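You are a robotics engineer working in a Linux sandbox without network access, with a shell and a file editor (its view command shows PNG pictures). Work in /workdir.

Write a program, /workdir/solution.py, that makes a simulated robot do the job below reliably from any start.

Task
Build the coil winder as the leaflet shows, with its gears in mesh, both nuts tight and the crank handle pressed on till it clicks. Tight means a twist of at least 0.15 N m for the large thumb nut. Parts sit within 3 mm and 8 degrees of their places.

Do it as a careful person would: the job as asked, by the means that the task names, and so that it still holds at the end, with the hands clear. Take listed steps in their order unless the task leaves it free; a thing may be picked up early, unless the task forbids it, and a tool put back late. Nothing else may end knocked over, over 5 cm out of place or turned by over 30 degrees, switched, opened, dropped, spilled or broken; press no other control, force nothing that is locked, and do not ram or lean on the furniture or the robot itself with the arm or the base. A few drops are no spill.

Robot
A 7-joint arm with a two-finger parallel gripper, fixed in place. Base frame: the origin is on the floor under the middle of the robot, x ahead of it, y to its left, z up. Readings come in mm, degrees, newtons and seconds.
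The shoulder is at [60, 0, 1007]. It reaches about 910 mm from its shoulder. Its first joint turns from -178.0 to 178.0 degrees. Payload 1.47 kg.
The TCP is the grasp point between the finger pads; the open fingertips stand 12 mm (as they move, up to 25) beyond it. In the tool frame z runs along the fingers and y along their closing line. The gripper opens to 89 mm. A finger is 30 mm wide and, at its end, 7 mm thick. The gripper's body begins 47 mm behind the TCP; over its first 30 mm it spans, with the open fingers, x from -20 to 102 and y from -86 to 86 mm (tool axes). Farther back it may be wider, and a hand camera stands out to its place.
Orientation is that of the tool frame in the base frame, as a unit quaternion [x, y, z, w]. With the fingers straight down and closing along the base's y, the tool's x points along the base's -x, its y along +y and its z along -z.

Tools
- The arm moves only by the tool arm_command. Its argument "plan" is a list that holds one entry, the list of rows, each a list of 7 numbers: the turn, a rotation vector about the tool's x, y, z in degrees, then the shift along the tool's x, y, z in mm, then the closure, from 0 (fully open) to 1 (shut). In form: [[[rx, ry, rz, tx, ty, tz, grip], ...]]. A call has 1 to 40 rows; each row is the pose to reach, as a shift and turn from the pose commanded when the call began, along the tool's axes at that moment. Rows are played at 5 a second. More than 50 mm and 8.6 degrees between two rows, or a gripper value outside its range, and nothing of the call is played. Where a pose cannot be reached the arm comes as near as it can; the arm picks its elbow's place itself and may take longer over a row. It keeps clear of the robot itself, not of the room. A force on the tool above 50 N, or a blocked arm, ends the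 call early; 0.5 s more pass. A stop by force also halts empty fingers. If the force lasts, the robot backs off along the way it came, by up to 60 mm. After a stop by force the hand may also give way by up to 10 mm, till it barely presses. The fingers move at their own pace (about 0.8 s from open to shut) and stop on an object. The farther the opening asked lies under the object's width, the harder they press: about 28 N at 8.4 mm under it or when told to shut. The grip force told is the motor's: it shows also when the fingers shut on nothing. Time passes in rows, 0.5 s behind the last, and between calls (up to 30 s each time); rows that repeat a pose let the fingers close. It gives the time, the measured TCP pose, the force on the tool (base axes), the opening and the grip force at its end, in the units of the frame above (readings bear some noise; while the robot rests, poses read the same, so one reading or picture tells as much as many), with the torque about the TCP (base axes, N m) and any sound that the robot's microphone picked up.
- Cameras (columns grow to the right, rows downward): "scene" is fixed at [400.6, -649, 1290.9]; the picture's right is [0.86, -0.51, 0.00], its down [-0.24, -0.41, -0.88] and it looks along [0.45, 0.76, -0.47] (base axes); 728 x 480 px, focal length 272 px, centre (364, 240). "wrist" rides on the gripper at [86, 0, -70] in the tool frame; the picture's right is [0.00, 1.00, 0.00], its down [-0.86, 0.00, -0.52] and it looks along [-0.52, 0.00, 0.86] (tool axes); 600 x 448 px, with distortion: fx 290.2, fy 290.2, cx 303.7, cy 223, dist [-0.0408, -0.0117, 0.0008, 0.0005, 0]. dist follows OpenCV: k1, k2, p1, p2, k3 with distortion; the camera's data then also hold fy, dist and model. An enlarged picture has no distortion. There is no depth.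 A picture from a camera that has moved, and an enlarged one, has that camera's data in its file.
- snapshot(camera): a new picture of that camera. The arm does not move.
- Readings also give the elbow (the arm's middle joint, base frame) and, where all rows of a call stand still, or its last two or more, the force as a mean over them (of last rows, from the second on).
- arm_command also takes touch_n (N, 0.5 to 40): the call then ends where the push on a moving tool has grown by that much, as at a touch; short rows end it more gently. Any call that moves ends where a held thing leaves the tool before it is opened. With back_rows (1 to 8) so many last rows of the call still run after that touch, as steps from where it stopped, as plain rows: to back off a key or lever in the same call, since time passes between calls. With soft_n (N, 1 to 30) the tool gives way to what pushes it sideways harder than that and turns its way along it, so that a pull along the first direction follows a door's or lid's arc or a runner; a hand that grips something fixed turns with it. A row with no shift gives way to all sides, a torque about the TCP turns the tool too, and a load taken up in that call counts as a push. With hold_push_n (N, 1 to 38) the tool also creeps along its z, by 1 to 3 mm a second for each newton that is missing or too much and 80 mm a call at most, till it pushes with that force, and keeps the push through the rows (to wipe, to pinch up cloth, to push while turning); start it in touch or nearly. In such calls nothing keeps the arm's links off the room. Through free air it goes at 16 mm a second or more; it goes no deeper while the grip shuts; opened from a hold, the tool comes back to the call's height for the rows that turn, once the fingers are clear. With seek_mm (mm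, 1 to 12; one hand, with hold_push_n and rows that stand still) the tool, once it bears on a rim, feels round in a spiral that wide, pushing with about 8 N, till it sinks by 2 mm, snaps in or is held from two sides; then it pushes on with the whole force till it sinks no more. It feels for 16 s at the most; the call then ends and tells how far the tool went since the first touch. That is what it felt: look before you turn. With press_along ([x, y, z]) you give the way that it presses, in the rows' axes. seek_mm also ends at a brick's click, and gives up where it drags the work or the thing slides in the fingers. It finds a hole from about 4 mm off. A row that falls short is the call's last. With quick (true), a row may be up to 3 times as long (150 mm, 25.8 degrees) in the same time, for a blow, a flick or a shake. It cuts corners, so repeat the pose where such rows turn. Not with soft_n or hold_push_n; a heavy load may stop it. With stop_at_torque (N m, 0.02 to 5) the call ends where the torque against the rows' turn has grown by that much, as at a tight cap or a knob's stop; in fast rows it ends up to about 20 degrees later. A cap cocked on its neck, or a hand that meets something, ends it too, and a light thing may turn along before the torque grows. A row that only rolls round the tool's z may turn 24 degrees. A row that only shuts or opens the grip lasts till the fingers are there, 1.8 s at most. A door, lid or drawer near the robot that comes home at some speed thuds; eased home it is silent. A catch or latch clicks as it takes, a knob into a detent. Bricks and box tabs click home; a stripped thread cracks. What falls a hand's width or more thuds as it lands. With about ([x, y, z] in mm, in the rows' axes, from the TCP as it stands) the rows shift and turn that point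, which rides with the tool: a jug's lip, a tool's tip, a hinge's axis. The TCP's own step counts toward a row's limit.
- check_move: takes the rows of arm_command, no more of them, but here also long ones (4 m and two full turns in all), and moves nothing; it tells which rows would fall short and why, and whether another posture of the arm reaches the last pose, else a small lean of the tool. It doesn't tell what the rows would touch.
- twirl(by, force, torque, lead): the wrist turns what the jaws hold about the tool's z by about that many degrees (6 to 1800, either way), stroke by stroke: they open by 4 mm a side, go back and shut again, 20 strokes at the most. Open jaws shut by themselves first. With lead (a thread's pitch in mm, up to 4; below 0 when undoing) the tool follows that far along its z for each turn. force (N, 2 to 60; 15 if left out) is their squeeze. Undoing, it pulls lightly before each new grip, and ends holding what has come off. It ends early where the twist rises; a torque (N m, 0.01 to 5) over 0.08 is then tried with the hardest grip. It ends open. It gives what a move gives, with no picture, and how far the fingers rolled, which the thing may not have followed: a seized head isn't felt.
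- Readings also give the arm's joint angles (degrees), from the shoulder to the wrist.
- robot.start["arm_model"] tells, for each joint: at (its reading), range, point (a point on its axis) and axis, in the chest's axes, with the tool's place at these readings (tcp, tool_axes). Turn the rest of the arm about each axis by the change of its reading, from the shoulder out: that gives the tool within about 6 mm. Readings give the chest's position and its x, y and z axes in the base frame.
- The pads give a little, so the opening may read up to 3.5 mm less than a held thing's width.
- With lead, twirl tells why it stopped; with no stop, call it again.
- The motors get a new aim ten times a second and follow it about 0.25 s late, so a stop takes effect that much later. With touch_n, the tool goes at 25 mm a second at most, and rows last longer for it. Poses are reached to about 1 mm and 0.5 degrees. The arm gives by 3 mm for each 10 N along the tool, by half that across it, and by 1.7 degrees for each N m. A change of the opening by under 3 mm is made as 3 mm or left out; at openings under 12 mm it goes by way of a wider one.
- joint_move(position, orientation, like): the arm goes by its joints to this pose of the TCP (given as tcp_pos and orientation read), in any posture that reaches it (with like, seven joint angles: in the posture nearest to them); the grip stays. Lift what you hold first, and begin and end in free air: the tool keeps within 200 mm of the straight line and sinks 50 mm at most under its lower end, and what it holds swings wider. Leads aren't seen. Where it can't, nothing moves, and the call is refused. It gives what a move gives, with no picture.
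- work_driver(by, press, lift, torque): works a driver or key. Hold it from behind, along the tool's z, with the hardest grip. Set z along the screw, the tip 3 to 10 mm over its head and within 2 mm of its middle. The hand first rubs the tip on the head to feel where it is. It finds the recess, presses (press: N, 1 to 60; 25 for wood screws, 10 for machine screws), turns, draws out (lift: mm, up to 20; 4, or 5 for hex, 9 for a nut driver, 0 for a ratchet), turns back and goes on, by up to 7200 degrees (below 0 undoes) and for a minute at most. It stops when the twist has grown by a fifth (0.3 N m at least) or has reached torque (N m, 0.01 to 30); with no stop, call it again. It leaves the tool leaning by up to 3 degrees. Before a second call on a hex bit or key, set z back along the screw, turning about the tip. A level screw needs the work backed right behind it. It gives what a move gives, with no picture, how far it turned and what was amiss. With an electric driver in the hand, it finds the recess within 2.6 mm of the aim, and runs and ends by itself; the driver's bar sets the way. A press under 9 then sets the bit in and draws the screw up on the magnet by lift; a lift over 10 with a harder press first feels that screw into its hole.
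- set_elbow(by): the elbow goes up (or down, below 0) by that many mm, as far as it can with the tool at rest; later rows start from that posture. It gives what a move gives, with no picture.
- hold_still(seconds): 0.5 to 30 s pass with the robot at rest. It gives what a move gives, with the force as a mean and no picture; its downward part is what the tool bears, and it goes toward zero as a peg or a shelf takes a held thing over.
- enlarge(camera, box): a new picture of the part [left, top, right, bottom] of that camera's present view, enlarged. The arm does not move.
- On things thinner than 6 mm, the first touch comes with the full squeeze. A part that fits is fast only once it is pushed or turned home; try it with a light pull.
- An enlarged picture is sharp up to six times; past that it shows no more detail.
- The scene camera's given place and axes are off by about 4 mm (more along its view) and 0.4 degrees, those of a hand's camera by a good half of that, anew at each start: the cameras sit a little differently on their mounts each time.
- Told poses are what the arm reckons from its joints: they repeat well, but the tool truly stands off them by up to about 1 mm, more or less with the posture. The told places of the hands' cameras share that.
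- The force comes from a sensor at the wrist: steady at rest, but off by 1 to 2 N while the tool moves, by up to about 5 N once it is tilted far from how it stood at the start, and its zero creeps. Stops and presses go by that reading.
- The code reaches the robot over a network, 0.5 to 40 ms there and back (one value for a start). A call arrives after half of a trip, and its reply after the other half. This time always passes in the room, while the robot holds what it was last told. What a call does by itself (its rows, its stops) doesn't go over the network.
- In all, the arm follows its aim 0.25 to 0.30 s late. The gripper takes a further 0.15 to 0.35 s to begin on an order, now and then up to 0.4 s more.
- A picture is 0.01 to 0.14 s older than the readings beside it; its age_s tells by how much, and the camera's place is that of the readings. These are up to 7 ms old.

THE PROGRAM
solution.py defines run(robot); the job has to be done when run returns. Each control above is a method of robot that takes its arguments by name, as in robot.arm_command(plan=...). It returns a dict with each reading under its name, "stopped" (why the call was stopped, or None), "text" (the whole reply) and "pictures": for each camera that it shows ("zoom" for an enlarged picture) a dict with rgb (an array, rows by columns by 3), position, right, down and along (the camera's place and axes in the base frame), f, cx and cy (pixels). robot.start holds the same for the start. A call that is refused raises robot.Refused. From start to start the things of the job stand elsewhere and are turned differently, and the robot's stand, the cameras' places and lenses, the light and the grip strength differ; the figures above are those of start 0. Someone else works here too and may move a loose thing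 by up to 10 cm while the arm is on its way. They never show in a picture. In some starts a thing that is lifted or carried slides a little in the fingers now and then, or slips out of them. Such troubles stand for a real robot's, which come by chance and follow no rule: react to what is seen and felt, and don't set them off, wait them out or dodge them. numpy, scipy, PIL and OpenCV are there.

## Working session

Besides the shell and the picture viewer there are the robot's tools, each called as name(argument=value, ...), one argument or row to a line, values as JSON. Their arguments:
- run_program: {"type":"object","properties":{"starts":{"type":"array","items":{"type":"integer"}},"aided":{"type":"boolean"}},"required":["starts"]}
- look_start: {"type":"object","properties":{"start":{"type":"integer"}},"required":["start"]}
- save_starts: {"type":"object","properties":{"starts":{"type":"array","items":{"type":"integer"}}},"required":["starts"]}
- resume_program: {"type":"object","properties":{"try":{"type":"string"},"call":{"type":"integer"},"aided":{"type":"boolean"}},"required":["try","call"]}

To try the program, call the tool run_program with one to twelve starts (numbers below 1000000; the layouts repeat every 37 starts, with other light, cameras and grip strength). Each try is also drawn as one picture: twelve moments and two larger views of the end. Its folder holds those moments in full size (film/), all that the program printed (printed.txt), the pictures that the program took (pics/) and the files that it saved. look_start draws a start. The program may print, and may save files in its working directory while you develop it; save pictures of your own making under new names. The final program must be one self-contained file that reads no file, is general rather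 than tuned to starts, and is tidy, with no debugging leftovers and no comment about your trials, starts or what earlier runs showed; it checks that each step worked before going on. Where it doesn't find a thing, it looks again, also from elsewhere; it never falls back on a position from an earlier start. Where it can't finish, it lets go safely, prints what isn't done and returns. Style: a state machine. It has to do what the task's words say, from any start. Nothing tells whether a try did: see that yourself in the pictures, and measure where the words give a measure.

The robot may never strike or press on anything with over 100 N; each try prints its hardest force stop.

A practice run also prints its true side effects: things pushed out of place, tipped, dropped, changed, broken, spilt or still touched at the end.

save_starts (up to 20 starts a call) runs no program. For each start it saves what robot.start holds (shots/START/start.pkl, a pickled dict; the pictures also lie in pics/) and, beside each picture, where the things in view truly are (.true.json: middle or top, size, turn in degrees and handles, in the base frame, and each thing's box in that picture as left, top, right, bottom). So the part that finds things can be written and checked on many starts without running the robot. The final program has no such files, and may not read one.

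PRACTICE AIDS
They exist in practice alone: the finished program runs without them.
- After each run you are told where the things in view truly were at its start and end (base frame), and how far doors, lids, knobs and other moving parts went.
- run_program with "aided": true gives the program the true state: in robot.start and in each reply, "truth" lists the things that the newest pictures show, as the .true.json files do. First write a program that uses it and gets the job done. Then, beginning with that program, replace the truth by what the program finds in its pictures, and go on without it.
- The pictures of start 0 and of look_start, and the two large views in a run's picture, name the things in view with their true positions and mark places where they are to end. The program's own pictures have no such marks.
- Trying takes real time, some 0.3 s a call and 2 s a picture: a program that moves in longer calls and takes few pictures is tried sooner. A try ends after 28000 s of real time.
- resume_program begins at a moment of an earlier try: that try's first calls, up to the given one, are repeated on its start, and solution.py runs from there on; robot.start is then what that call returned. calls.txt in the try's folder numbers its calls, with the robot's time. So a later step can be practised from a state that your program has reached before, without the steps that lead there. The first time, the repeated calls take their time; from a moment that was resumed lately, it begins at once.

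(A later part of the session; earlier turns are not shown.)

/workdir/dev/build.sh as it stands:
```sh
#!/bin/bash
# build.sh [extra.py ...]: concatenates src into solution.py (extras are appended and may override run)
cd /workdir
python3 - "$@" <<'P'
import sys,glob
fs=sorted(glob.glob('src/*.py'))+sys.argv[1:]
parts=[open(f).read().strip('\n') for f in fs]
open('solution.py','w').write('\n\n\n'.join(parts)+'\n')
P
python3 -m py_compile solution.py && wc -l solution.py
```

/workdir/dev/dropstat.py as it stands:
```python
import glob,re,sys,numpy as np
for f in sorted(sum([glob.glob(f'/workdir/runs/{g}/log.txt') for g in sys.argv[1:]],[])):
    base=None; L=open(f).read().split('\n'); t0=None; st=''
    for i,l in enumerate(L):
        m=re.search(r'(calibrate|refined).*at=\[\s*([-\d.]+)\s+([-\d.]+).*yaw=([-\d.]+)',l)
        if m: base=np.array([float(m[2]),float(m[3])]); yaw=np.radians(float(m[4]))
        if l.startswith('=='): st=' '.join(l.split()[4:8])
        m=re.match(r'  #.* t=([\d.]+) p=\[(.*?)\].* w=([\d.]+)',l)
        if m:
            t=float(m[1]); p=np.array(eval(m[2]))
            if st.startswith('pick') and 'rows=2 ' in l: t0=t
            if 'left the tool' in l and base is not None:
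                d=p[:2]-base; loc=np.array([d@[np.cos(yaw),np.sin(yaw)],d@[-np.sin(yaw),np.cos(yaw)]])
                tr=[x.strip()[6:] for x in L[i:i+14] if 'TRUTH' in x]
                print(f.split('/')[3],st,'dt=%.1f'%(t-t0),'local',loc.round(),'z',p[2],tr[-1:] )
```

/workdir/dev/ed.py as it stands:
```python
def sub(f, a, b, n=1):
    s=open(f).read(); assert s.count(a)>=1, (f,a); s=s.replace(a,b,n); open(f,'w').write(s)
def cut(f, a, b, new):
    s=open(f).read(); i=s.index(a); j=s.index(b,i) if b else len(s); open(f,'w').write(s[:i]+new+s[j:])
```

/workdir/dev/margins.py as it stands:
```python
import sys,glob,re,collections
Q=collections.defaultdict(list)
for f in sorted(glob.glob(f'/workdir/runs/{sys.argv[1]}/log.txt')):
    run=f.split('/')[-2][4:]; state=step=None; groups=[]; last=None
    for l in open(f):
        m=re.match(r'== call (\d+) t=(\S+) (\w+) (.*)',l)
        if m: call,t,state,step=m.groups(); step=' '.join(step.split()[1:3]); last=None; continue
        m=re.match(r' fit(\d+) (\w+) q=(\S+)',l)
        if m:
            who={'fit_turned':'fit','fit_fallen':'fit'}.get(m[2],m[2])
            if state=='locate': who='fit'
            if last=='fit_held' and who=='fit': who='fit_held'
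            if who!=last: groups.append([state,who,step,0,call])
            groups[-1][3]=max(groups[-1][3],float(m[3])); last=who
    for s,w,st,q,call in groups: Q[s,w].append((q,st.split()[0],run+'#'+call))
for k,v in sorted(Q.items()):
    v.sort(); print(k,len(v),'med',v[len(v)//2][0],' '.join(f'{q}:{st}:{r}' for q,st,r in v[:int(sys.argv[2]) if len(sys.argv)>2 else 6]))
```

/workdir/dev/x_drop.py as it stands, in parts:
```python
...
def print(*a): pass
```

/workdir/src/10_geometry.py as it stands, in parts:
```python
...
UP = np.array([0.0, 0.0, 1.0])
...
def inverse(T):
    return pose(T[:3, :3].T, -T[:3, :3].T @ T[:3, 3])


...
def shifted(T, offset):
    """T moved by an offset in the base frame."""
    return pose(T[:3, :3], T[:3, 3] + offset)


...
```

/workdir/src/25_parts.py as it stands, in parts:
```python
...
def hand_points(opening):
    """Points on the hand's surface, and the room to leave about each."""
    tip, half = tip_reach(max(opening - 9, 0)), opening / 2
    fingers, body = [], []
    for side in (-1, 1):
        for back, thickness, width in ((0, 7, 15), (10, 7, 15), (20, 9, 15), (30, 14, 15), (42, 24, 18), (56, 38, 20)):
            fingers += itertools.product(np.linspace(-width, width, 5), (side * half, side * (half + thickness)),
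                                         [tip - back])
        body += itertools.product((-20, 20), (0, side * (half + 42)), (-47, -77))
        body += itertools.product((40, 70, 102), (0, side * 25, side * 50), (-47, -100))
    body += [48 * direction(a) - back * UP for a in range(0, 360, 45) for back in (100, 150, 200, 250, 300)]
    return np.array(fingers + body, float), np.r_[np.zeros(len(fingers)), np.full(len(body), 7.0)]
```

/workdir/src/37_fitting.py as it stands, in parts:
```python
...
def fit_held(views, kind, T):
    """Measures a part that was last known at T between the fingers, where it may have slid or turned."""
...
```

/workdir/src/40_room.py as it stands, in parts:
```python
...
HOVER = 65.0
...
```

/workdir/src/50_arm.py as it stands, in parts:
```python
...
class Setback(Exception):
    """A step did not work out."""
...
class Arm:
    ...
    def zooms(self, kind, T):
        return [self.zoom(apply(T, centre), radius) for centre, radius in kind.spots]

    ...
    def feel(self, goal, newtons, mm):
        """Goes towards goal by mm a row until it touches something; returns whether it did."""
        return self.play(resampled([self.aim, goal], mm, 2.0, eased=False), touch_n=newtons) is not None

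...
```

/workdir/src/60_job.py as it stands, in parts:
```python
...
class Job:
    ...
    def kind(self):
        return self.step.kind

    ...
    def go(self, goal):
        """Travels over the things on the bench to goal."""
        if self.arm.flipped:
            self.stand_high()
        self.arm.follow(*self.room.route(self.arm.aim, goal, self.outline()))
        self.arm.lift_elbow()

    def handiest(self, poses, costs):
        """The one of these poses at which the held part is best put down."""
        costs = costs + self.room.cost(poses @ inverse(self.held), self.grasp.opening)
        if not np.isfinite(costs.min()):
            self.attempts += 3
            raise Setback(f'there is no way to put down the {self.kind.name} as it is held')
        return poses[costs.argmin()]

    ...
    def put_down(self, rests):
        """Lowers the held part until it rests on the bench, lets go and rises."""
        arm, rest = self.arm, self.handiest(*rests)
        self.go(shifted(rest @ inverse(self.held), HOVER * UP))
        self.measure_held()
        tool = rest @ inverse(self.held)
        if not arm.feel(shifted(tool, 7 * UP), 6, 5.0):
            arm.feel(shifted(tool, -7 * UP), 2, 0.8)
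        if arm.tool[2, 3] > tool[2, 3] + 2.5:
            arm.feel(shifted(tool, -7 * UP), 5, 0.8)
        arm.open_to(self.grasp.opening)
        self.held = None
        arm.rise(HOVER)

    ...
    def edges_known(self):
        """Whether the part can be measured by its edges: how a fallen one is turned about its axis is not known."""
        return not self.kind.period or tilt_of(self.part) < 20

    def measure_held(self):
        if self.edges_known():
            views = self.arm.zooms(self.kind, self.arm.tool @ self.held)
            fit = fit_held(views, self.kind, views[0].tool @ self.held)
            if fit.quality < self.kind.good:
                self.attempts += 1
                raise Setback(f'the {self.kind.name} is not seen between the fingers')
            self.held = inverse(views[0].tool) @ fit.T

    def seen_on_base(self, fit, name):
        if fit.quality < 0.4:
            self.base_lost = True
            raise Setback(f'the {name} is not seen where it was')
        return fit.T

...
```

```bash
cd /workdir; cat > /tmp/e.py <<'E'
exec(open('/workdir/dev/ed.py').read())
J='/workdir/src/60_job.py'
sub(J,'''        """Lowers the held part until it rests on the bench, lets go and rises."""
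        arm, rest = self.arm, self.handiest(*rests)
        self.go(shifted(rest @ inverse(self.held), HOVER * UP))
        self.measure_held()
        tool = rest @ inverse(self.held)
        if not arm.feel(shifted(tool, 7 * UP), 6, 5.0):
            arm.feel(shifted(tool, -7 * UP), 2, 0.8)
''','''        """Lowers the held part to the bench, by feel alone if it is not seen, lets go and rises."""
        arm, rest = self.arm, self.handiest(*rests)
        self.go(shifted(rest @ inverse(self.held), HOVER * UP))
        doubt = 7 if self.sees_held() else 24
        tool = rest @ inverse(self.held)
        if not arm.feel(shifted(tool, 7 * UP), 6, 5.0):
            arm.feel(shifted(tool, -doubt * UP), 2, 0.8)
''')
cut(J,'    def measure_held(self):','    def seen_on_base','''    def sees_held(self):
        """Measures the part between the fingers; returns whether it is seen there."""
        if not self.edges_known():
            return True
        views = self.arm.zooms(self.kind, self.arm.tool @ self.held)
        fit = fit_held(views, self.kind, views[0].tool @ self.held)
        if fit.quality >= self.kind.good:
            self.held = inverse(views[0].tool) @ fit.T
        return fit.quality >= self.kind.good

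    def measure_held(self):
        if not self.sees_held():
            self.attempts += 1
            raise Setback(f'the {self.kind.name} is not seen between the fingers')

''')
sub('/workdir/src/25_parts.py',"for back in (100, 150, 200, 250, 300)]","for back in (100, 115, 130, 150, 200, 300)]")
E
cat dev/ed.py; python3 /tmp/e.py; sed -n '/def sees_held/,/def track_base/p' src/60_job.py; sed -n '1,190p' src/25_parts.py
```

```text
def sub(f, a, b, n=1):
    s=open(f).read(); assert s.count(a)>=1, (f,a); s=s.replace(a,b,n); open(f,'w').write(s)
def cut(f, a, b, new):
    s=open(f).read(); i=s.index(a); j=s.index(b,i) if b else len(s); open(f,'w').write(s[:i]+new+s[j:])
    def sees_held(self):
        """Measures the part between the fingers; returns whether it is seen there."""
        if not self.edges_known():
            return True
        views = self.arm.zooms(self.kind, self.arm.tool @ self.held)
        fit = fit_held(views, self.kind, views[0].tool @ self.held)
        if fit.quality >= self.kind.good:
            self.held = inverse(views[0].tool) @ fit.T
        return fit.quality >= self.kind.good

    def measure_held(self):
        if not self.sees_held():
            self.attempts += 1
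            raise Setback(f'the {self.kind.name} is not seen between the fingers')

    def seen_on_base(self, fit, name):
        if fit.quality < 0.4:
            self.base_lost = True
            raise Setback(f'the {name} is not seen where it was')
        return fit.T

    def track_base(self):
# ---------------------------------------------------------------- the kit (mm; origins at the middle of the foot)

BENCH_Z = 730.0
BENCH_DEPTH = 345.0  # from the leaflets' feet to the front edge
LEAFLET_TOP = 1000.0
AXLE = 38.43  # from one gear pin to the next
STUD = 88.1  # from the middle of the base to a stud
CRANK = 20.0  # from the middle of the wheel to its pin
BIG_FLANK = ((23.6, 1.66), (25.0, 1.66), (26.5, 1.22), (28.0, 0.6))
SMALL_FLANK = ((10.2, 1.6), (11.0, 1.7), (12.3, 1.45), (13.6, 0.6))


def base_shape():
    """The orange pin is on the -x side."""
    shape = Shape().box((-106, -45, 0), (106, 45, 12))
    for x in (-AXLE, 0.0, AXLE):
        shape.ring(14.2, 12, 48, x).ring(6.9, 13, 24, x).cylinder(3, 13, 45, x)
        shape.ring(3, 44.8, 16, x).ring(2, 45.8, 16, x)
    for x in (-STUD, STUD):
        shape.ring(3, 12, 16, x).cylinder(3, 12, 44, x).cylinder(2.6, 44, 50.5, x, outline=False)
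        shape.ring(2, 50.7, 24, x)
    return shape


def gear_shape(teeth, z, keyed):
    """A gear's upper face, with a tooth (big gears) or a gap (small ones) on the x axis.

    Without keyed, only what looks the same however it is turned.
    """
    flank, root = (BIG_FLANK, 23.5) if teeth == 26 else (SMALL_FLANK, 9.5)
    shape = Shape().cylinder(flank[-1][0], z - 10, z, outline=False)
    if not keyed:
        return shape.ring(root, z, 60).ring(flank[-1][0] - 0.6, z, 30)
    if teeth == 26:
        for k in range(6):
            shape.ring(3.5, z, 14, *(16 * direction(60 * k)[:2]))
    return shape.teeth(teeth, 0 if teeth == 26 else 15, z, flank)


def shaft_gear_shape(teeth, shoulder, keyed=True):
    top = shoulder + 12
    shape = gear_shape(teeth, 10, keyed).cylinder(8, 10, shoulder - 0.5).cylinder(6, shoulder, top, outline=False)
    shape.ring(8, 10).ring(8, shoulder - 0.6).ring(3.08, top, 32)
    return shape.hexagon(12.08, top, shoulder) if keyed else shape.ring(6.4, top, 24)


def double_gear_shape(keyed=True):
    return gear_shape(26, 22, keyed).ring(3.08, 22, 32).cylinder(13.7, 0, 12, outline=False)


def riser_shape():
    shape = Shape().cylinder(8, 0.4, 11.6).cylinder(7.6, 0, 12, outline=False).ring(8, 11.55).ring(8, 0.2)
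    return shape.ring(7.6, 12).ring(3.55, 12, 24).ring(3.55, 0, 24)


def pillar_shape():
    shape = Shape().cylinder(9, 0.4, 25.6).cylinder(8.6, 0, 26, outline=False).ring(9, 25.6, 48).ring(9, 0.4)
    return shape.ring(8.6, 26, 48).ring(3.2, 26, 24).ring(3.2, 0, 24)


def nut_shape():
    shape = Shape().ring(10.9, 13, 48).ring(3.6, 13, 24).ring(11.45, 12.5).ring(11.45, 3.4).ring(10.9, 3)
    return shape.ring(3.6, 0, 24).ring(8, 0).cylinder(11.45, 3.4, 12.6).cylinder(8.4, 0, 13, outline=False)


def plate_shape():
    shape = Shape().box((-102, -18, 0), (102, 18, 6)).rectangle(102, 18, 6).ring(3.55, 6, 24)
    for side in (-1, 1):
        shape.ring(8.55, 6, 40, side * AXLE).ring(3.55, 6, 24, side * STUD)
    return shape


def crank_pin_shape():
    return Shape().ring(2, 26, 20, CRANK).ring(3, 12, 16, CRANK).cylinder(3, 12, 25, CRANK)


def wheel_shape(keyed=True):
    shape = Shape().ring(28, 12, 60).ring(29, 11, 60).ring(29, 0.3, 60).cylinder(29, 0, 11)
    shape.cylinder(28, 11, 12, outline=False)
    if not keyed:
        return shape.ring(6.6, 12, 24)
    return shape.hexagon(12.45, 12).include(crank_pin_shape(), np.zeros(3))


def bobbin_shape(keyed=True):
    shape = Shape().cylinder(12, 3, 29).ring(12, 3)
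    for z in (0, 29):
        shape.ring(19, z, 48).ring(19, z + 3, 48).cylinder(19, z, z + 3)
    return shape.hexagon(12.45, 32) if keyed else shape.ring(6.6, 32, 24).ring(6.6, 0, 24)


def handle_shape():
    shape = Shape().cylinder(8, 0.3, 16).cylinder(9, 18, 23.8).cylinder(7.8, 16, 18, outline=False)
    shape.cylinder(7.6, 0, 1, outline=False).cylinder(5.9, 23.8, 26.9, outline=False)
    return shape.ring(3.6, 0, 24).ring(7.6, 0, 24).ring(8, 0.3).ring(8, 16).ring(9, 23.8).ring(6, 26.9)


class Kind:
    """A sort of part.

    The fingers take it across `width`, with their tips `floor` above its foot. From above it makes
    a patch of this `colour` and `area`. It looks the same after a turn by `period` (0 if round).
    Fallen over, it comes to rest at one of `tilts`; with `two_ended` it may go on either way up.
    """

    def __init__(self, name, build, radius, height, width, floor, colour, area, period=0, tilts=(), two_ended=False):
        self.name, self.radius, self.height, self.width, self.floor = name, radius, height, width, floor
        self.colour, self.area, self.period, self.tilts, self.two_ended = colour, area, period, tilts, two_ended
        self.shape = build()
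        self.rough = build(keyed=False) if period and name != 'plate' else self.shape
        self.plain = two_ended or not period
        self.good = 0.35 if colour == 'black' else 0.5
        if name == 'plate':
            self.hull = np.array(list(itertools.product((-102, 102), (-18, 18), (0, height))), float)
            self.spots = [((x, 0, height), 36) for x in (-63, 63)]
        else:
            self.hull = np.array([r * direction(a) + z * UP for _, _, r, *ends in self.rough.cylinders
                                  for z in ends for a in np.arange(0, 360, 22.5)])
            self.spots = [((0, 0, height / 2), math.hypot(radius, height / 2) + 3)]

    def middle(self, T):
        return apply(T, (0, 0, self.height / 2))

    def lowest(self, T):
        return apply(T, self.hull)[:, 2].min()

    def resting(self, place, rotation):
        """The pose with this rotation in which it touches the level of place, with its middle over that."""
        x, y, _ = rotation[:, 2] * self.height / 2
        return pose(rotation, place - np.array([x, y, self.lowest(pose(rotation))]))

    def reversed(self, T):
        """The pose T with the ends swapped."""
        return T @ pose(turn('x', 180), (0, 0, self.height))


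ORANGE = Kind('orange gear', functools.partial(shaft_gear_shape, 26, 32.5), 28, 44.5, 16, 15, 'orange', 2650, 180,
              tilts=(122, 90))
TEAL = Kind('teal gear', double_gear_shape, 28, 22, 55.7, 11.5, 'teal', 2650, 180, tilts=(180, 90, 40))
YELLOW = Kind('yellow gear', functools.partial(shaft_gear_shape, 12, 20.5), 13.7, 32.5, 16, 12, 'yellow', 800, 60,
              tilts=(108,))
RISER = Kind('riser', riser_shape, 8, 12, 16, 2, 'purple', 270, tilts=(90,), two_ended=True)
PILLAR = Kind('pillar', pillar_shape, 9, 26, 18, 8, 'white', 290, tilts=(90,), two_ended=True)
PLATE = Kind('plate', plate_shape, 104, 6, 36, -1, 'orange', 7700, 180, two_ended=True)
NUT = Kind('nut', nut_shape, 11.5, 13, 23, 3, 'yellow', 530, tilts=(180, 90))
WHEEL = Kind('wheel', wheel_shape, 29, 26, 58, 2, 'red', 2950, 360, tilts=(164, 90))
BOBBIN = Kind('bobbin', bobbin_shape, 19, 32, 38, 2, 'blue', 1400, 60, tilts=(90,), two_ended=True)
HANDLE = Kind('handle', handle_shape, 9, 27, 18, 7, 'black', 370, tilts=(180, 88))
BASE = base_shape()


class Step:
    """A part and its place: x along the base, the height of its seat and of the tip that it goes over.

    mate is the step whose part it has to be turned to suit.
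    """

    def __init__(self, name, kind, x, seat, tip, mate=None):
        self.name, self.kind, self.x, self.seat, self.tip, self.mate = name, kind, x, seat, tip, mate


CRANK_GEAR = Step('the orange gear on its pin', ORANGE, -AXLE, 13, 45.8)
DOUBLE_GEAR = Step('the teal gear on the middle pin', TEAL, 0, 13, 45.8, CRANK_GEAR)
SPINDLE_GEAR = Step('the yellow gear on the riser', YELLOW, AXLE, 25, 45.8, DOUBLE_GEAR)
HAND_WHEEL = Step('the wheel on the orange gear', WHEEL, -AXLE, 45.5, 57.5, CRANK_GEAR)
STEPS = [
    CRANK_GEAR,
    Step('the riser on the yellow pin', RISER, AXLE, 13, 45.8),
    DOUBLE_GEAR,
    SPINDLE_GEAR,
    Step('the pillar at the orange end', PILLAR, -STUD, 12, 50.7),
    Step('the pillar at the yellow end', PILLAR, STUD, 12, 50.7),
    Step('the top plate', PLATE, 0, 38, 57.5),
    Step('the nut at the orange end', NUT, -STUD, 44, 50.7),
    Step('the nut at the yellow end', NUT, STUD, 44, 50.7),
    HAND_WHEEL,
    Step('the bobbin on the yellow gear', BOBBIN, AXLE, 45.5, 57.5, SPINDLE_GEAR),
    Step('the handle on the wheel', HANDLE, -AXLE, 57.5, 71.5, HAND_WHEEL),
]

# ---------------------------------------------------------------- the hand

FULL_OPENING = 88.8
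PLAY, SNUG_PLAY = 14, 7  # how much wider than a part the fingers open to take it, and where room is short


def tip_reach(opening):
    """How far the fingertips stand beyond the TCP."""
    return 24.9 - 54 + math.sqrt(54 ** 2 - (opening / 2 - 10) ** 2)
```

```bash
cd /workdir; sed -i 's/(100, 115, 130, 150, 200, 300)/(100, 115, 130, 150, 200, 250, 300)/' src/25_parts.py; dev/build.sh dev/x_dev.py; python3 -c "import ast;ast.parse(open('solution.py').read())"
```

```text
2098 solution.py
```

run_program(
  starts=[83,84,85,86,87,88,89,90,91,92,93,111],
  aided=true,
)

```text
start 83: the program ran to its end; ended at 1096 s after 730 calls; force stops 0; side effects: none; picture: runs/031_start83/film.png
truly, at the start (base frame, mm): winder base middle [506.0, 324.0, 755.0], turned -49.0 degrees; orange crank gear middle [306.0, 233.0, 752.0], turned -76.0 degrees; teal double gear middle [300.0, 424.0, 741.0], turned 134.0 degrees; purple riser middle [379.0, 281.0, 736.0], turned -36.0 degrees; yellow spindle gear middle [218.0, 464.0, 746.0], turned -176.0 degrees; walnut top plate middle [724.0, 161.0, 745.0], turned -52.0 degrees; white pillar middle [270.0, 506.0, 743.0], turned -113.0 degrees; white pillar middle [172.0, 368.0, 743.0], turned -37.0 degrees; red hand wheel middle [572.0, 133.0, 743.0], turned -85.0 degrees; blue bobbin middle [649.0, 70.0, 746.0], turned -102.0 degrees; large thumb nut middle [455.0, 44.0, 737.0], turned 22.0 degrees; large thumb nut middle [384.0, 201.0, 737.0], turned 102.0 degrees; black crank handle middle [745.0, -2.0, 739.0], turned 22.0 degrees; plate rest middle [724.0, 161.0, 736.0], turned -52.0 degrees
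truly, at the end (base frame, mm): winder base middle [506.0, 324.0, 755.0], turned -49.0 degrees; orange crank gear middle [480.0, 353.0, 766.0], turned -172.0 degrees; teal double gear middle [505.0, 324.0, 754.0], turned 34.0 degrees; yellow spindle gear middle [531.0, 295.0, 772.0], turned 77.0 degrees; walnut top plate middle [506.0, 324.0, 771.0], turned -49.0 degrees; red hand wheel middle [480.0, 352.0, 789.0], turned 128.0 degrees; blue bobbin middle [531.0, 295.0, 792.0], turned -163.0 degrees; large thumb nut middle [564.0, 258.0, 780.0], turned 12.0 degrees; large thumb nut middle [447.0, 390.0, 780.0], turned -106.0 degrees; black crank handle middle [468.0, 368.0, 802.0], turned -141.0 degrees; winder leaflet middle [515.0, 572.0, 863.0], turned -45.0 degrees
the coil winder is built

start 84: the program ran to its end; ended at 904 s after 525 calls; force stops 0; side effects: none; picture: runs/031_start84/film.png
truly, at the start (base frame, mm): winder base middle [431.0, 348.0, 755.0], turned -36.0 degrees; orange crank gear middle [208.0, 394.0, 752.0], turned 29.0 degrees; teal double gear middle [235.0, 589.0, 741.0], turned 120.0 degrees; purple riser middle [471.0, 433.0, 736.0], turned 95.0 degrees; yellow spindle gear middle [92.0, 526.0, 746.0], turned -98.0 degrees; walnut top plate middle [670.0, 201.0, 745.0], turned -40.0 degrees; white pillar middle [167.0, 477.0, 743.0], turned 80.0 degrees; white pillar middle [257.0, 470.0, 743.0], turned -134.0 degrees; red hand wheel middle [455.0, 150.0, 743.0], turned 109.0 degrees; blue bobbin middle [623.0, 119.0, 746.0], turned -44.0 degrees; large thumb nut middle [329.0, 292.0, 737.0], turned 171.0 degrees; large thumb nut middle [528.0, 72.0, 737.0], turned -6.0 degrees; black crank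 handle middle [571.0, 211.0, 739.0], turned -86.0 degrees; plate rest middle [670.0, 201.0, 736.0], turned -40.0 degrees; turntable leaflet middle [747.0, 344.0, 863.0], turned 135.0 degrees
truly, at the end (base frame, mm): winder base middle [431.0, 347.0, 755.0], turned -36.0 degrees; orange crank gear middle [400.0, 370.0, 766.0], turned 20.0 degrees; teal double gear middle [431.0, 347.0, 754.0], turned 108.0 degrees; yellow spindle gear middle [462.0, 325.0, 772.0], turned 165.0 degrees; walnut top plate middle [431.0, 348.0, 771.0], turned -36.0 degrees; red hand wheel middle [400.0, 370.0, 789.0], turned 140.0 degrees; blue bobbin middle [462.0, 325.0, 792.0], turned -75.0 degrees; large thumb nut middle [360.0, 399.0, 780.0], turned -50.0 degrees; large thumb nut middle [502.0, 295.0, 780.0], turned 156.0 degrees; black crank handle middle [385.0, 383.0, 802.0], turned -167.0 degrees; winder leaflet middle [448.0, 661.0, 863.0], turned -46.0 degrees
setback: the arm stopped on its way: stopped in row 4: the held thing left the tool; the c
setback: the pillar is not seen at its place
the coil winder is built

start 85: the program ran to its end; ended at 935 s after 574 calls; force stops 0; side effects: none; picture: runs/031_start85/film.png
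truly, at the start (base frame, mm): winder base middle [415.0, 447.0, 755.0], turned -55.0 degrees; orange crank gear middle [177.0, 493.0, 752.0], turned 169.0 degrees; teal double gear middle [283.0, 387.0, 741.0], turned 14.0 degrees; purple riser middle [258.0, 583.0, 736.0], turned 115.0 degrees; yellow spindle gear middle [545.0, 343.0, 746.0], turned 138.0 degrees; walnut top plate middle [734.0, 195.0, 745.0], turned -56.0 degrees; white pillar middle [519.0, 300.0, 743.0], turned 72.0 degrees; white pillar middle [287.0, 650.0, 743.0], turned -91.0 degrees; red hand wheel middle [546.0, 152.0, 743.0], turned 111.0 degrees; blue bobbin middle [668.0, 27.0, 746.0], turned -171.0 degrees; large thumb nut middle [576.0, 250.0, 737.0], turned 70.0 degrees; large thumb nut middle [734.0, 84.0, 737.0], turned 68.0 degrees; black crank handle middle [448.0, 230.0, 739.0], turned 42.0 degrees; plate rest middle [734.0, 195.0, 736.0], turned -56.0 degrees; turntable leaflet middle [818.0, 344.0, 863.0], turned 135.0 degrees; winder leaflet middle [515.0, 643.0, 863.0], turned -45.0 degrees
truly, at the end (base frame, mm): winder base middle [415.0, 447.0, 755.0], turned -55.0 degrees; orange crank gear middle [393.0, 478.0, 766.0], turned 124.0 degrees; teal double gear middle [415.0, 447.0, 754.0], turned -55.0 degrees; yellow spindle gear middle [437.0, 416.0, 772.0], turned -114.0 degrees; walnut top plate middle [415.0, 447.0, 771.0], turned 125.0 degrees; red hand wheel middle [393.0, 478.0, 789.0], turned 123.0 degrees; blue bobbin middle [437.0, 416.0, 792.0], turned -114.0 degrees; large thumb nut middle [364.0, 519.0, 780.0], turned -126.0 degrees; large thumb nut middle [466.0, 375.0, 780.0], turned -118.0 degrees; black crank handle middle [382.0, 495.0, 802.0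], turned -96.0 degrees; winder leaflet middle [515.0, 643.0, 863.0], turned -45.0 degrees
setback: there is no way to put down the handle as it is held
the coil winder is built

start 86: the program ran to its end; ended at 1003 s after 641 calls; force stops 0; side effects: none; picture: runs/031_start86/film.png
truly, at the start (base frame, mm): winder base middle [535.0, 256.0, 755.0], turned 47.0 degrees; orange crank gear middle [587.0, 518.0, 752.0], turned -165.0 degrees; teal double gear middle [483.0, 471.0, 741.0], turned 175.0 degrees; purple riser middle [586.0, 441.0, 736.0], turned 30.0 degrees; yellow spindle gear middle [558.0, 647.0, 746.0], turned 23.0 degrees; walnut top plate middle [620.0, 1.0, 745.0], turned -85.0 degrees; white pillar middle [373.0, 137.0, 743.0], turned -11.0 degrees; white pillar middle [501.0, 531.0, 743.0], turned -9.0 degrees; red hand wheel middle [407.0, -37.0, 743.0], turned 179.0 degrees; blue bobbin middle [389.0, 54.0, 746.0], turned 135.0 degrees; large thumb nut middle [551.0, 32.0, 737.0], turned -28.0 degrees; large thumb nut middle [489.0, 78.0, 737.0], turned -147.0 degrees; black crank handle middle [508.0, -56.0, 739.0], turned -135.0 degrees; plate rest middle [620.0, 1.0, 736.0], turned -85.0 degrees; turntable leaflet middle [771.0, 65.0, 863.0], turned 90.0 degrees
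truly, at the end (base frame, mm): winder base middle [535.0, 256.0, 755.0], turned 47.0 degrees; orange crank gear middle [509.0, 228.0, 766.0], turned 168.0 degrees; teal double gear middle [535.0, 256.0, 754.0], turned 177.0 degrees; yellow spindle gear middle [562.0, 285.0, 772.0], turned 37.0 degrees; walnut top plate middle [536.0, 257.0, 771.0], turned 47.0 degrees; white pillar middle [476.0, 191.0, 755.0], turned 6.0 degrees; white pillar middle [596.0, 321.0, 755.0], turned -31.0 degrees; red hand wheel middle [510.0, 229.0, 789.0], turned -131.0 degrees; blue bobbin middle [562.0, 285.0, 792.0], turned 156.0 degrees; large thumb nut middle [595.0, 321.0, 780.0], turned 132.0 degrees; large thumb nut middle [475.0, 192.0, 780.0], turned -12.0 degrees; black crank handle middle [497.0, 213.0, 802.0], turned 163.0 degrees; plate rest middle [620.0, 1.0, 736.0], turned -85.0 degrees; turntable leaflet middle [771.0, 65.0, 863.0], turned 90.0 degrees
setback: the nut is no longer there
the coil winder is built

start 87: the program ran to its end; ended at 1001 s after 622 calls; force stops 0; side effects: none; picture: runs/031_start87/film.png
truly, at the start (base frame, mm): winder base middle [628.0, 270.0, 755.0], turned 100.0 degrees; orange crank gear middle [468.0, 242.0, 752.0], turned 10.0 degrees; teal double gear middle [537.0, 459.0, 741.0], turned -85.0 degrees; purple riser middle [681.0, 447.0, 736.0], turned -63.0 degrees; yellow spindle gear middle [443.0, 499.0, 746.0], turned -173.0 degrees; walnut top plate middle [664.0, -43.0, 745.0], turned -94.0 degrees; white pillar middle [515.0, 316.0, 743.0], turned 31.0 degrees; white pillar middle [504.0, 178.0, 743.0], turned 15.0 degrees; red hand wheel middle [513.0, 94.0, 743.0], turned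 -33.0 degrees; blue bobbin middle [483.0, 12.0, 746.0], turned 166.0 degrees; large thumb nut middle [549.0, -2.0, 737.0], turned 85.0 degrees; large thumb nut middle [560.0, -154.0, 737.0], turned -101.0 degrees; black crank handle middle [435.0, -132.0, 739.0], turned 167.0 degrees; red fuse middle [589.0, -270.0, 747.0], turned -90.0 degrees; nylon standoff middle [470.0, -305.0, 736.0], turned -90.0 degrees; plate rest middle [664.0, -43.0, 736.0], turned -94.0 degrees
truly, at the end (base frame, mm): winder base middle [628.0, 270.0, 755.0], turned 100.0 degrees; orange crank gear middle [635.0, 232.0, 766.0], turned 41.0 degrees; teal double gear middle [628.0, 270.0, 754.0], turned -40.0 degrees; walnut top plate middle [629.0, 270.0, 771.0], turned 100.0 degrees; white pillar middle [613.0, 356.0, 755.0], turned 95.0 degrees; red hand wheel middle [635.0, 233.0, 789.0], turned -79.0 degrees; blue bobbin middle [621.0, 307.0, 792.0], turned -106.0 degrees; large thumb nut middle [644.0, 183.0, 780.0], turned -136.0 degrees; large thumb nut middle [612.0, 356.0, 780.0], turned -40.0 degrees; black crank handle middle [639.0, 213.0, 802.0], turned -34.0 degrees; plate rest middle [664.0, -43.0, 736.0], turned -94.0 degrees; turntable leaflet middle [821.0, 15.0, 863.0], turned 90.0 degrees
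setback: the arm stopped on its way: stopped in row 18: the held thing left the tool; the 
setback: the nut is not seen at its place
the coil winder is built

start 88: the program ran to its end; ended at 1074 s after 753 calls; force stops 0; side effects: none; picture: runs/031_start88/film.png
truly, at the start (base frame, mm): winder base middle [695.0, 281.0, 755.0], turned -96.0 degrees; orange crank gear middle [597.0, 454.0, 752.0], turned -127.0 degrees; teal double gear middle [548.0, 630.0, 741.0], turned 36.0 degrees; purple riser middle [527.0, 354.0, 736.0], turned 39.0 degrees; yellow spindle gear middle [653.0, 596.0, 746.0], turned -4.0 degrees; walnut top plate middle [717.0, 45.0, 745.0], turned -94.0 degrees; white pillar middle [510.0, 160.0, 743.0], turned 159.0 degrees; white pillar middle [474.0, 425.0, 743.0], turned 101.0 degrees; red hand wheel middle [568.0, -17.0, 743.0], turned -32.0 degrees; blue bobbin middle [566.0, 122.0, 746.0], turned -162.0 degrees; large thumb nut middle [481.0, 281.0, 737.0], turned 123.0 degrees; large thumb nut middle [694.0, 456.0, 737.0], turned -72.0 degrees; black crank handle middle [453.0, 123.0, 739.0], turned -180.0 degrees
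truly, at the end (base frame, mm): winder base middle [694.0, 281.0, 755.0], turned -96.0 degrees; orange crank gear middle [698.0, 319.0, 766.0], turned -98.0 degrees; teal double gear middle [694.0, 281.0, 754.0], turned 55.0 degrees; walnut top plate middle [695.0, 281.0, 771.0], turned -96.0 degrees; white pillar middle [686.0, 193.0, 755.0], turned -155.0 degrees; red hand wheel middle [698.0, 319.0, 789.0], turned 82.0 degrees; blue bobbin middle [691.0, 242.0, 792.0], turned -119.0 degrees; large thumb nut middle [686.0, 193.0, 780.0], turned -114.0 degrees; large thumb nut middle [703.0, 368.0, 780.0], turned -67.0 degrees; black crank handle middle [701.0, 339.0, 802.0], turned -84.0 degrees; plate rest middle [717.0, 45.0, 736.0], turned -94.0 degrees
the coil winder is built

start 89: the program ran to its end; ended at 1104 s after 681 calls; force stops 0; side effects: none; picture: runs/031_start89/film.png
truly, at the start (base frame, mm): winder base middle [547.0, 370.0, 755.0], turned -130.0 degrees; orange crank gear middle [613.0, 548.0, 752.0], turned 112.0 degrees; teal double gear middle [603.0, 645.0, 741.0], turned -46.0 degrees; purple riser middle [375.0, 406.0, 736.0], turned 121.0 degrees; yellow spindle gear middle [384.0, 599.0, 746.0], turned -84.0 degrees; walnut top plate middle [582.0, 67.0, 745.0], turned -84.0 degrees; white pillar middle [459.0, 531.0, 743.0], turned -84.0 degrees; white pillar middle [491.0, 605.0, 743.0], turned -77.0 degrees; red hand wheel middle [392.0, -57.0, 743.0], turned -150.0 degrees; blue bobbin middle [446.0, 77.0, 746.0], turned -51.0 degrees; large thumb nut middle [396.0, 353.0, 737.0], turned -12.0 degrees; large thumb nut middle [445.0, 141.0, 737.0], turned -93.0 degrees; black crank handle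 middle [381.0, 28.0, 739.0], turned 7.0 degrees; plate rest middle [582.0, 67.0, 736.0], turned -84.0 degrees; red fuse middle [539.0, -170.0, 747.0], turned -90.0 degrees; turntable leaflet middle [771.0, 115.0, 863.0], turned 90.0 degrees
truly, at the end (base frame, mm): winder base middle [547.0, 371.0, 755.0], turned -130.0 degrees; orange crank gear middle [572.0, 400.0, 766.0], turned 51.0 degrees; teal double gear middle [547.0, 371.0, 754.0], turned -11.0 degrees; yellow spindle gear middle [522.0, 342.0, 772.0], turned -119.0 degrees; walnut top plate middle [547.0, 371.0, 771.0], turned -130.0 degrees; white pillar middle [491.0, 304.0, 755.0], turned -114.0 degrees; red hand wheel middle [571.0, 400.0, 789.0], turned 51.0 degrees; blue bobbin middle [523.0, 342.0, 792.0], turned 61.0 degrees; large thumb nut middle [604.0, 438.0, 780.0], turned 111.0 degrees; large thumb nut middle [490.0, 303.0, 780.0], turned 21.0 degrees; black crank handle middle [584.0, 415.0, 802.0], turned -10.0 degrees; plate rest middle [582.0, 67.0, 736.0], turned -84.0 degrees
setback: the arm stopped on its way: stopped in row 9: the held thing left the tool; the c
setback: the pillar is not seen at its place
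setback: the arm stopped on its way: stopped in row 33: the held thing left the tool; the 
setback: the wheel is not seen at its place
setback: the arm stopped on its way: stopped in row 6: the held thing left the tool; the c
the coil winder is built

start 90: the program ran to its end; ended at 903 s after 549 calls; force stops 0; side effects: none; picture: runs/031_start90/film.png
truly, at the start (base frame, mm): winder base middle [612.0, 288.0, 755.0], turned -98.0 degrees; orange crank gear middle [448.0, 575.0, 752.0], turned 155.0 degrees; teal double gear middle [640.0, 573.0, 741.0], turned 88.0 degrees; purple riser middle [441.0, 218.0, 736.0], turned 149.0 degrees; yellow spindle gear middle [469.0, 472.0, 746.0], turned -43.0 degrees; walnut top plate middle [629.0, -49.0, 745.0], turned -91.0 degrees; white pillar middle [644.0, 124.0, 743.0], turned 27.0 degrees; white pillar middle [449.0, 423.0, 743.0], turned -32.0 degrees; red hand wheel middle [549.0, 67.0, 743.0], turned -112.0 degrees; blue bobbin middle [429.0, 11.0, 746.0], turned 136.0 degrees; large thumb nut middle [511.0, 285.0, 737.0], turned 159.0 degrees; large thumb nut middle [501.0, -28.0, 737.0], turned -178.0 degrees; black crank handle middle [532.0, -125.0, 739.0], turned -134.0 degrees; nylon standoff middle [470.0, -305.0, 736.0], turned -90.0 degrees; nylon standoff middle [470.0, -350.0, 736.0], turned -90.0 degrees; red fuse middle [589.0, -270.0, 747.0], turned -90.0 degrees
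truly, at the end (base frame, mm): winder base middle [610.0, 286.0, 755.0], turned -100.0 degrees; orange crank gear middle [616.0, 324.0, 766.0], turned 140.0 degrees; teal double gear middle [610.0, 286.0, 754.0], turned 100.0 degrees; yellow spindle gear middle [604.0, 249.0, 772.0], turned -23.0 degrees; walnut top plate middle [610.0, 287.0, 771.0], turned 80.0 degrees; red hand wheel middle [616.0, 324.0, 789.0], turned 80.0 degrees; blue bobbin middle [604.0, 248.0, 792.0], turned -143.0 degrees; large thumb nut middle [625.0, 373.0, 780.0], turned -67.0 degrees; large thumb nut middle [595.0, 199.0, 780.0], turned -25.0 degrees; black crank handle middle [620.0, 343.0, 802.0], turned -34.0 degrees
the coil winder is built

start 91: the program ran to its end; ended at 810 s after 465 calls; force stops 0; side effects: none; picture: runs/031_start91/film.png
truly, at the start (base frame, mm): winder base middle [547.0, 190.0, 755.0], turned 19.0 degrees; orange crank gear middle [503.0, 522.0, 752.0], turned -174.0 degrees; teal double gear middle [608.0, 599.0, 741.0], turned 178.0 degrees; purple riser middle [584.0, 365.0, 736.0], turned -143.0 degrees; yellow spindle gear middle [602.0, 492.0, 746.0], turned -38.0 degrees; walnut top plate middle [672.0, -42.0, 745.0], turned -82.0 degrees; white pillar middle [410.0, 411.0, 743.0], turned -79.0 degrees; white pillar middle [676.0, 321.0, 743.0], turned 139.0 degrees; red hand wheel middle [444.0, 349.0, 743.0], turned -78.0 degrees; blue bobbin middle [601.0, 34.0, 746.0], turned -91.0 degrees; large thumb nut middle [527.0, 9.0, 737.0], turned -154.0 degrees; large thumb nut middle [575.0, -21.0, 737.0], turned 20.0 degrees; black crank handle middle [536.0, 68.0, 739.0], turned 107.0 degrees; nylon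 standoff middle [470.0, -305.0, 736.0], turned -90.0 degrees; red fuse middle [589.0, -270.0, 747.0], turned -90.0 degrees; nylon standoff middle [470.0, -350.0, 736.0], turned -90.0 degrees
truly, at the end (base frame, mm): winder base middle [547.0, 190.0, 755.0], turned 19.0 degrees; orange crank gear middle [511.0, 178.0, 766.0], turned 139.0 degrees; teal double gear middle [547.0, 190.0, 754.0], turned -58.0 degrees; yellow spindle gear middle [583.0, 203.0, 772.0], turned -50.0 degrees; walnut top plate middle [547.0, 190.0, 771.0], turned 19.0 degrees; red hand wheel middle [511.0, 178.0, 789.0], turned -161.0 degrees; blue bobbin middle [583.0, 203.0, 792.0], turned -50.0 degrees; large thumb nut middle [464.0, 161.0, 780.0], turned 0.0 degrees; large thumb nut middle [630.0, 220.0, 780.0], turned 142.0 degrees; black crank handle middle [492.0, 171.0, 802.0], turned 15.0 degrees; plate rest middle [672.0, -42.0, 736.0], turned -82.0 degrees; turntable leaflet middle [821.0, 15.0, 863.0], turned 90.0 degrees
the coil winder is built

start 92: the program ran to its end; ended at 880 s after 497 calls; force stops 0; side effects: none; picture: runs/031_start92/film.png
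truly, at the start (base frame, mm): winder base middle [494.0, 397.0, 755.0], turned -34.0 degrees; orange crank gear middle [250.0, 434.0, 752.0], turned -70.0 degrees; teal double gear middle [325.0, 643.0, 741.0], turned 177.0 degrees; purple riser middle [214.0, 491.0, 736.0], turned -165.0 degrees; yellow spindle gear middle [303.0, 541.0, 746.0], turned -155.0 degrees; walnut top plate middle [725.0, 291.0, 745.0], turned -42.0 degrees; white pillar middle [351.0, 458.0, 743.0], turned -143.0 degrees; white pillar middle [376.0, 527.0, 743.0], turned 169.0 degrees; red hand wheel middle [542.0, 168.0, 743.0], turned 91.0 degrees; blue bobbin middle [458.0, 259.0, 746.0], turned 10.0 degrees; large thumb nut middle [333.0, 406.0, 737.0], turned -51.0 degrees; large thumb nut middle [714.0, 84.0, 737.0], turned 137.0 degrees; black crank handle middle [710.0, 150.0, 739.0], turned 56.0 degrees; plate rest middle [725.0, 291.0, 736.0], turned -42.0 degrees
truly, at the end (base frame, mm): winder base middle [494.0, 397.0, 755.0], turned -34.0 degrees; orange crank gear middle [462.0, 418.0, 766.0], turned -98.0 degrees; teal double gear middle [493.0, 397.0, 754.0], turned -20.0 degrees; yellow spindle gear middle [525.0, 375.0, 772.0], turned 120.0 degrees; walnut top plate middle [493.0, 397.0, 771.0], turned -34.0 degrees; red hand wheel middle [462.0, 418.0, 789.0], turned 141.0 degrees; blue bobbin middle [525.0, 376.0, 792.0], turned -60.0 degrees; large thumb nut middle [421.0, 446.0, 780.0], turned 77.0 degrees; large thumb nut middle [566.0, 347.0, 780.0], turned -66.0 degrees; black crank handle middle [447.0, 431.0, 802.0], turned 162.0 degrees; winder leaflet middle [500.0, 705.0, 863.0], turned -44.0 degrees
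the coil winder is built

start 93: the program ran to its end; ended at 962 s after 604 calls; force stops 0; side effects: none; picture: runs/031_start93/film.png
truly, at the start (base frame, mm): winder base middle [627.0, 260.0, 755.0], turned -83.0 degrees; orange crank gear middle [539.0, 553.0, 752.0], turned 90.0 degrees; teal double gear middle [551.0, 451.0, 741.0], turned 26.0 degrees; purple riser middle [593.0, 521.0, 736.0], turned 50.0 degrees; yellow spindle gear middle [436.0, 333.0, 746.0], turned -120.0 degrees; walnut top plate middle [657.0, 3.0, 745.0], turned -88.0 degrees; white pillar middle [528.0, 200.0, 743.0], turned 130.0 degrees; white pillar middle [429.0, 593.0, 743.0], turned -129.0 degrees; red hand wheel middle [489.0, 135.0, 743.0], turned 96.0 degrees; blue bobbin middle [426.0, 36.0, 746.0], turned 76.0 degrees; large thumb nut middle [584.0, -51.0, 737.0], turned -79.0 degrees; large thumb nut middle [523.0, 299.0, 737.0], turned -4.0 degrees; black crank handle middle [478.0, 216.0, 739.0], turned -101.0 degrees; red fuse middle [589.0, -270.0, 747.0], turned -90.0 degrees; nylon standoff middle [470.0, -305.0, 736.0], turned -90.0 degrees; blue fuse middle [589.0, -310.0, 747.0], turned -90.0 degrees
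truly, at the end (base frame, mm): winder base middle [626.0, 260.0, 755.0], turned -83.0 degrees; orange crank gear middle [621.0, 298.0, 766.0], turned 157.0 degrees; teal double gear middle [626.0, 260.0, 754.0], turned 56.0 degrees; yellow spindle gear middle [631.0, 222.0, 772.0], turned -84.0 degrees; walnut top plate middle [626.0, 260.0, 771.0], turned 97.0 degrees; red hand wheel middle [621.0, 297.0, 789.0], turned 97.0 degrees; blue bobbin middle [631.0, 221.0, 792.0], turned 156.0 degrees; large thumb nut middle [637.0, 172.0, 780.0], turned 63.0 degrees; large thumb nut middle [615.0, 347.0, 780.0], turned 176.0 degrees; black crank handle middle [619.0, 317.0, 802.0], turned -50.0 degrees; plate rest middle [657.0, 3.0, 736.0], turned -88.0 degrees
setback: the fingers did not close on the pillar
the coil winder is built

start 111: the program ran to its end; ended at 844 s after 502 calls; force stops 0; side effects: none; picture: runs/031_start111/film.png
truly, at the start (base frame, mm): winder base middle [541.0, 340.0, 755.0], turned -95.0 degrees; orange crank gear middle [422.0, 670.0, 752.0], turned 165.0 degrees; teal double gear middle [399.0, 553.0, 741.0], turned -129.0 degrees; purple riser middle [455.0, 275.0, 736.0], turned -110.0 degrees; yellow spindle gear middle [490.0, 525.0, 746.0], turned -139.0 degrees; walnut top plate middle [597.0, 82.0, 745.0], turned -97.0 degrees; white pillar middle [452.0, 204.0, 743.0], turned -170.0 degrees; white pillar middle [635.0, 557.0, 743.0], turned -35.0 degrees; red hand wheel middle [427.0, 393.0, 743.0], turned -80.0 degrees; blue bobbin middle [372.0, 97.0, 746.0], turned -13.0 degrees; large thumb nut middle [552.0, 492.0, 737.0], turned 25.0 degrees; large thumb nut middle [480.0, 30.0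, 737.0], turned -6.0 degrees; black crank handle middle [495.0, 167.0, 739.0], turned -103.0 degrees; plate rest middle [597.0, 82.0, 736.0], turned -97.0 degrees; turntable leaflet middle [771.0, 115.0, 863.0], turned 90.0 degrees; red fuse middle [539.0, -170.0, 747.0], turned -90.0 degrees
truly, at the end (base frame, mm): winder base middle [541.0, 341.0, 755.0], turned -95.0 degrees; orange crank gear middle [545.0, 379.0, 766.0], turned 142.0 degrees; teal double gear middle [541.0, 341.0, 754.0], turned -104.0 degrees; yellow spindle gear middle [538.0, 302.0, 772.0], turned -105.0 degrees; walnut top plate middle [542.0, 341.0, 771.0], turned -95.0 degrees; white pillar middle [533.0, 253.0, 755.0], turned -177.0 degrees; white pillar middle [550.0, 428.0, 755.0], turned 49.0 degrees; red hand wheel middle [545.0, 379.0, 789.0], turned 141.0 degrees; blue bobbin middle [538.0, 302.0, 792.0], turned 75.0 degrees; large thumb nut middle [533.0, 253.0, 780.0], turned 91.0 degrees; large thumb nut middle [549.0, 428.0, 780.0], turned 158.0 degrees; black crank handle middle [530.0, 391.0, 802.0], turned -122.0 degrees; plate rest middle [597.0, 82.0, 736.0], turned -97.0 degrees
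the coil winder is built
```

```bash
cd /workdir; python3 dev/margins.py '031_*' 4 2>&1 | cut -c1-190 | grep -v "locate\|refind"; for r in runs/031_*; do echo -n "$r: "; grep '^twists' $r/log.txt | python3 -c "
import sys,re
L=[[float(x) for x in re.findall(r'-?\d+\.\d*',l)] for l in sys.stdin]
print([max(l) for l in L if max(l)>0.12], end=' ')"; grep -c 'snap\]' $r/log.txt; done; python3 dev/dropstat.py '031_*' | cut -c1-200
```

```text
('aim', 'fit') 60 med 0.96 0.82:wheel:start86#540 0.88:handle:start88#722 0.89:teal:start89#80 0.89:wheel:start92#365
('aim', 'fit_held') 289 med 0.83 0.65:handle:start88#722 0.68:handle:start92#470 0.68:pillar:start92#131 0.7:handle:start86#617
('aim', 'measure_pins') 109 med 0.93 0.47:pillar:start93#186 0.56:pillar:start86#165 0.56:pillar:start90#167 0.58:pillar:start111#159
('aim', 'refined') 145 med 0.85 0.67:pillar:start111#136 0.67:riser:start92#57 0.7:handle:start92#470 0.7:nut:start92#206
('check', 'fit') 160 med 0.89 0.05:nut:start87#398 0.07:pillar:start89#149 0.08:pillar:start84#173 0.13:wheel:start89#544
('check', 'refined') 160 med 0.82 0.62:nut:start89#444 0.63:orange:start111#44 0.63:pillar:start85#165 0.64:wheel:start92#376
('find_base', 'calibrate') 12 med 0.89 0.77:orange:start92#16 0.8:orange:start87#16 0.8:orange:start90#16 0.83:orange:start89#16
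('find_base', 'fit_base') 12 med 0.97 0.95:orange:start85#16 0.95:orange:start91#16 0.95:orange:start92#16 0.97:orange:start83#16
('insert', 'fit_held') 22 med 0.84 0.71:yellow:start84#124 0.72:pillar:start111#166 0.72:pillar:start93#135 0.72:yellow:start111#115
('pick', 'fit_held') 169 med 0.83 0.51:handle:start86#611 0.54:handle:start111#453 0.54:handle:start88#697 0.55:handle:start85#543
('pick', 'pick') 172 med 0.86 0.06:nut:start86#232 0.4:pillar:start93#148 0.6:handle:start111#453 0.61:handle:start92#415
('set_down', 'fit_held') 21 med 0.86 0.6:handle:start85#516 0.62:handle:start84#465 0.65:handle:start83#663 0.65:handle:start85#498
runs/031_start111: [0.3, 0.3] 1
runs/031_start83: [0.28, 0.32] 1
runs/031_start84: [0.26, 0.3] 1
runs/031_start85: [0.28, 0.24] 1
runs/031_start86: [0.28, 0.27] 1
runs/031_start87: [0.3, 0.27] 1
runs/031_start88: [0.27, 0.24] 1
runs/031_start89: [0.26, 0.28] 1
runs/031_start90: [0.24, 0.3] 1
runs/031_start91: [0.28, 0.24] 1
runs/031_start92: [0.25, 0.24] 1
runs/031_start93: [0.25, 0.27] 1
031_start84 aim the pillar at dt=8.1 local [89. -2.] z 833.9 ['white pillar [417.0, 176.0, 743.0] yaw -3.0 tilt 0']
031_start87 aim the nut at dt=6.0 local [-236.   75.] z 831.0 []
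031_start89 aim the pillar at dt=4.2 local [-71. -32.] z 837.7 []
031_start89 aim the wheel on dt=9.0 local [109.  66.] z 825.2 []
031_start89 pick the handle on dt=1.4 local [367.  99.] z 822.0 []
```

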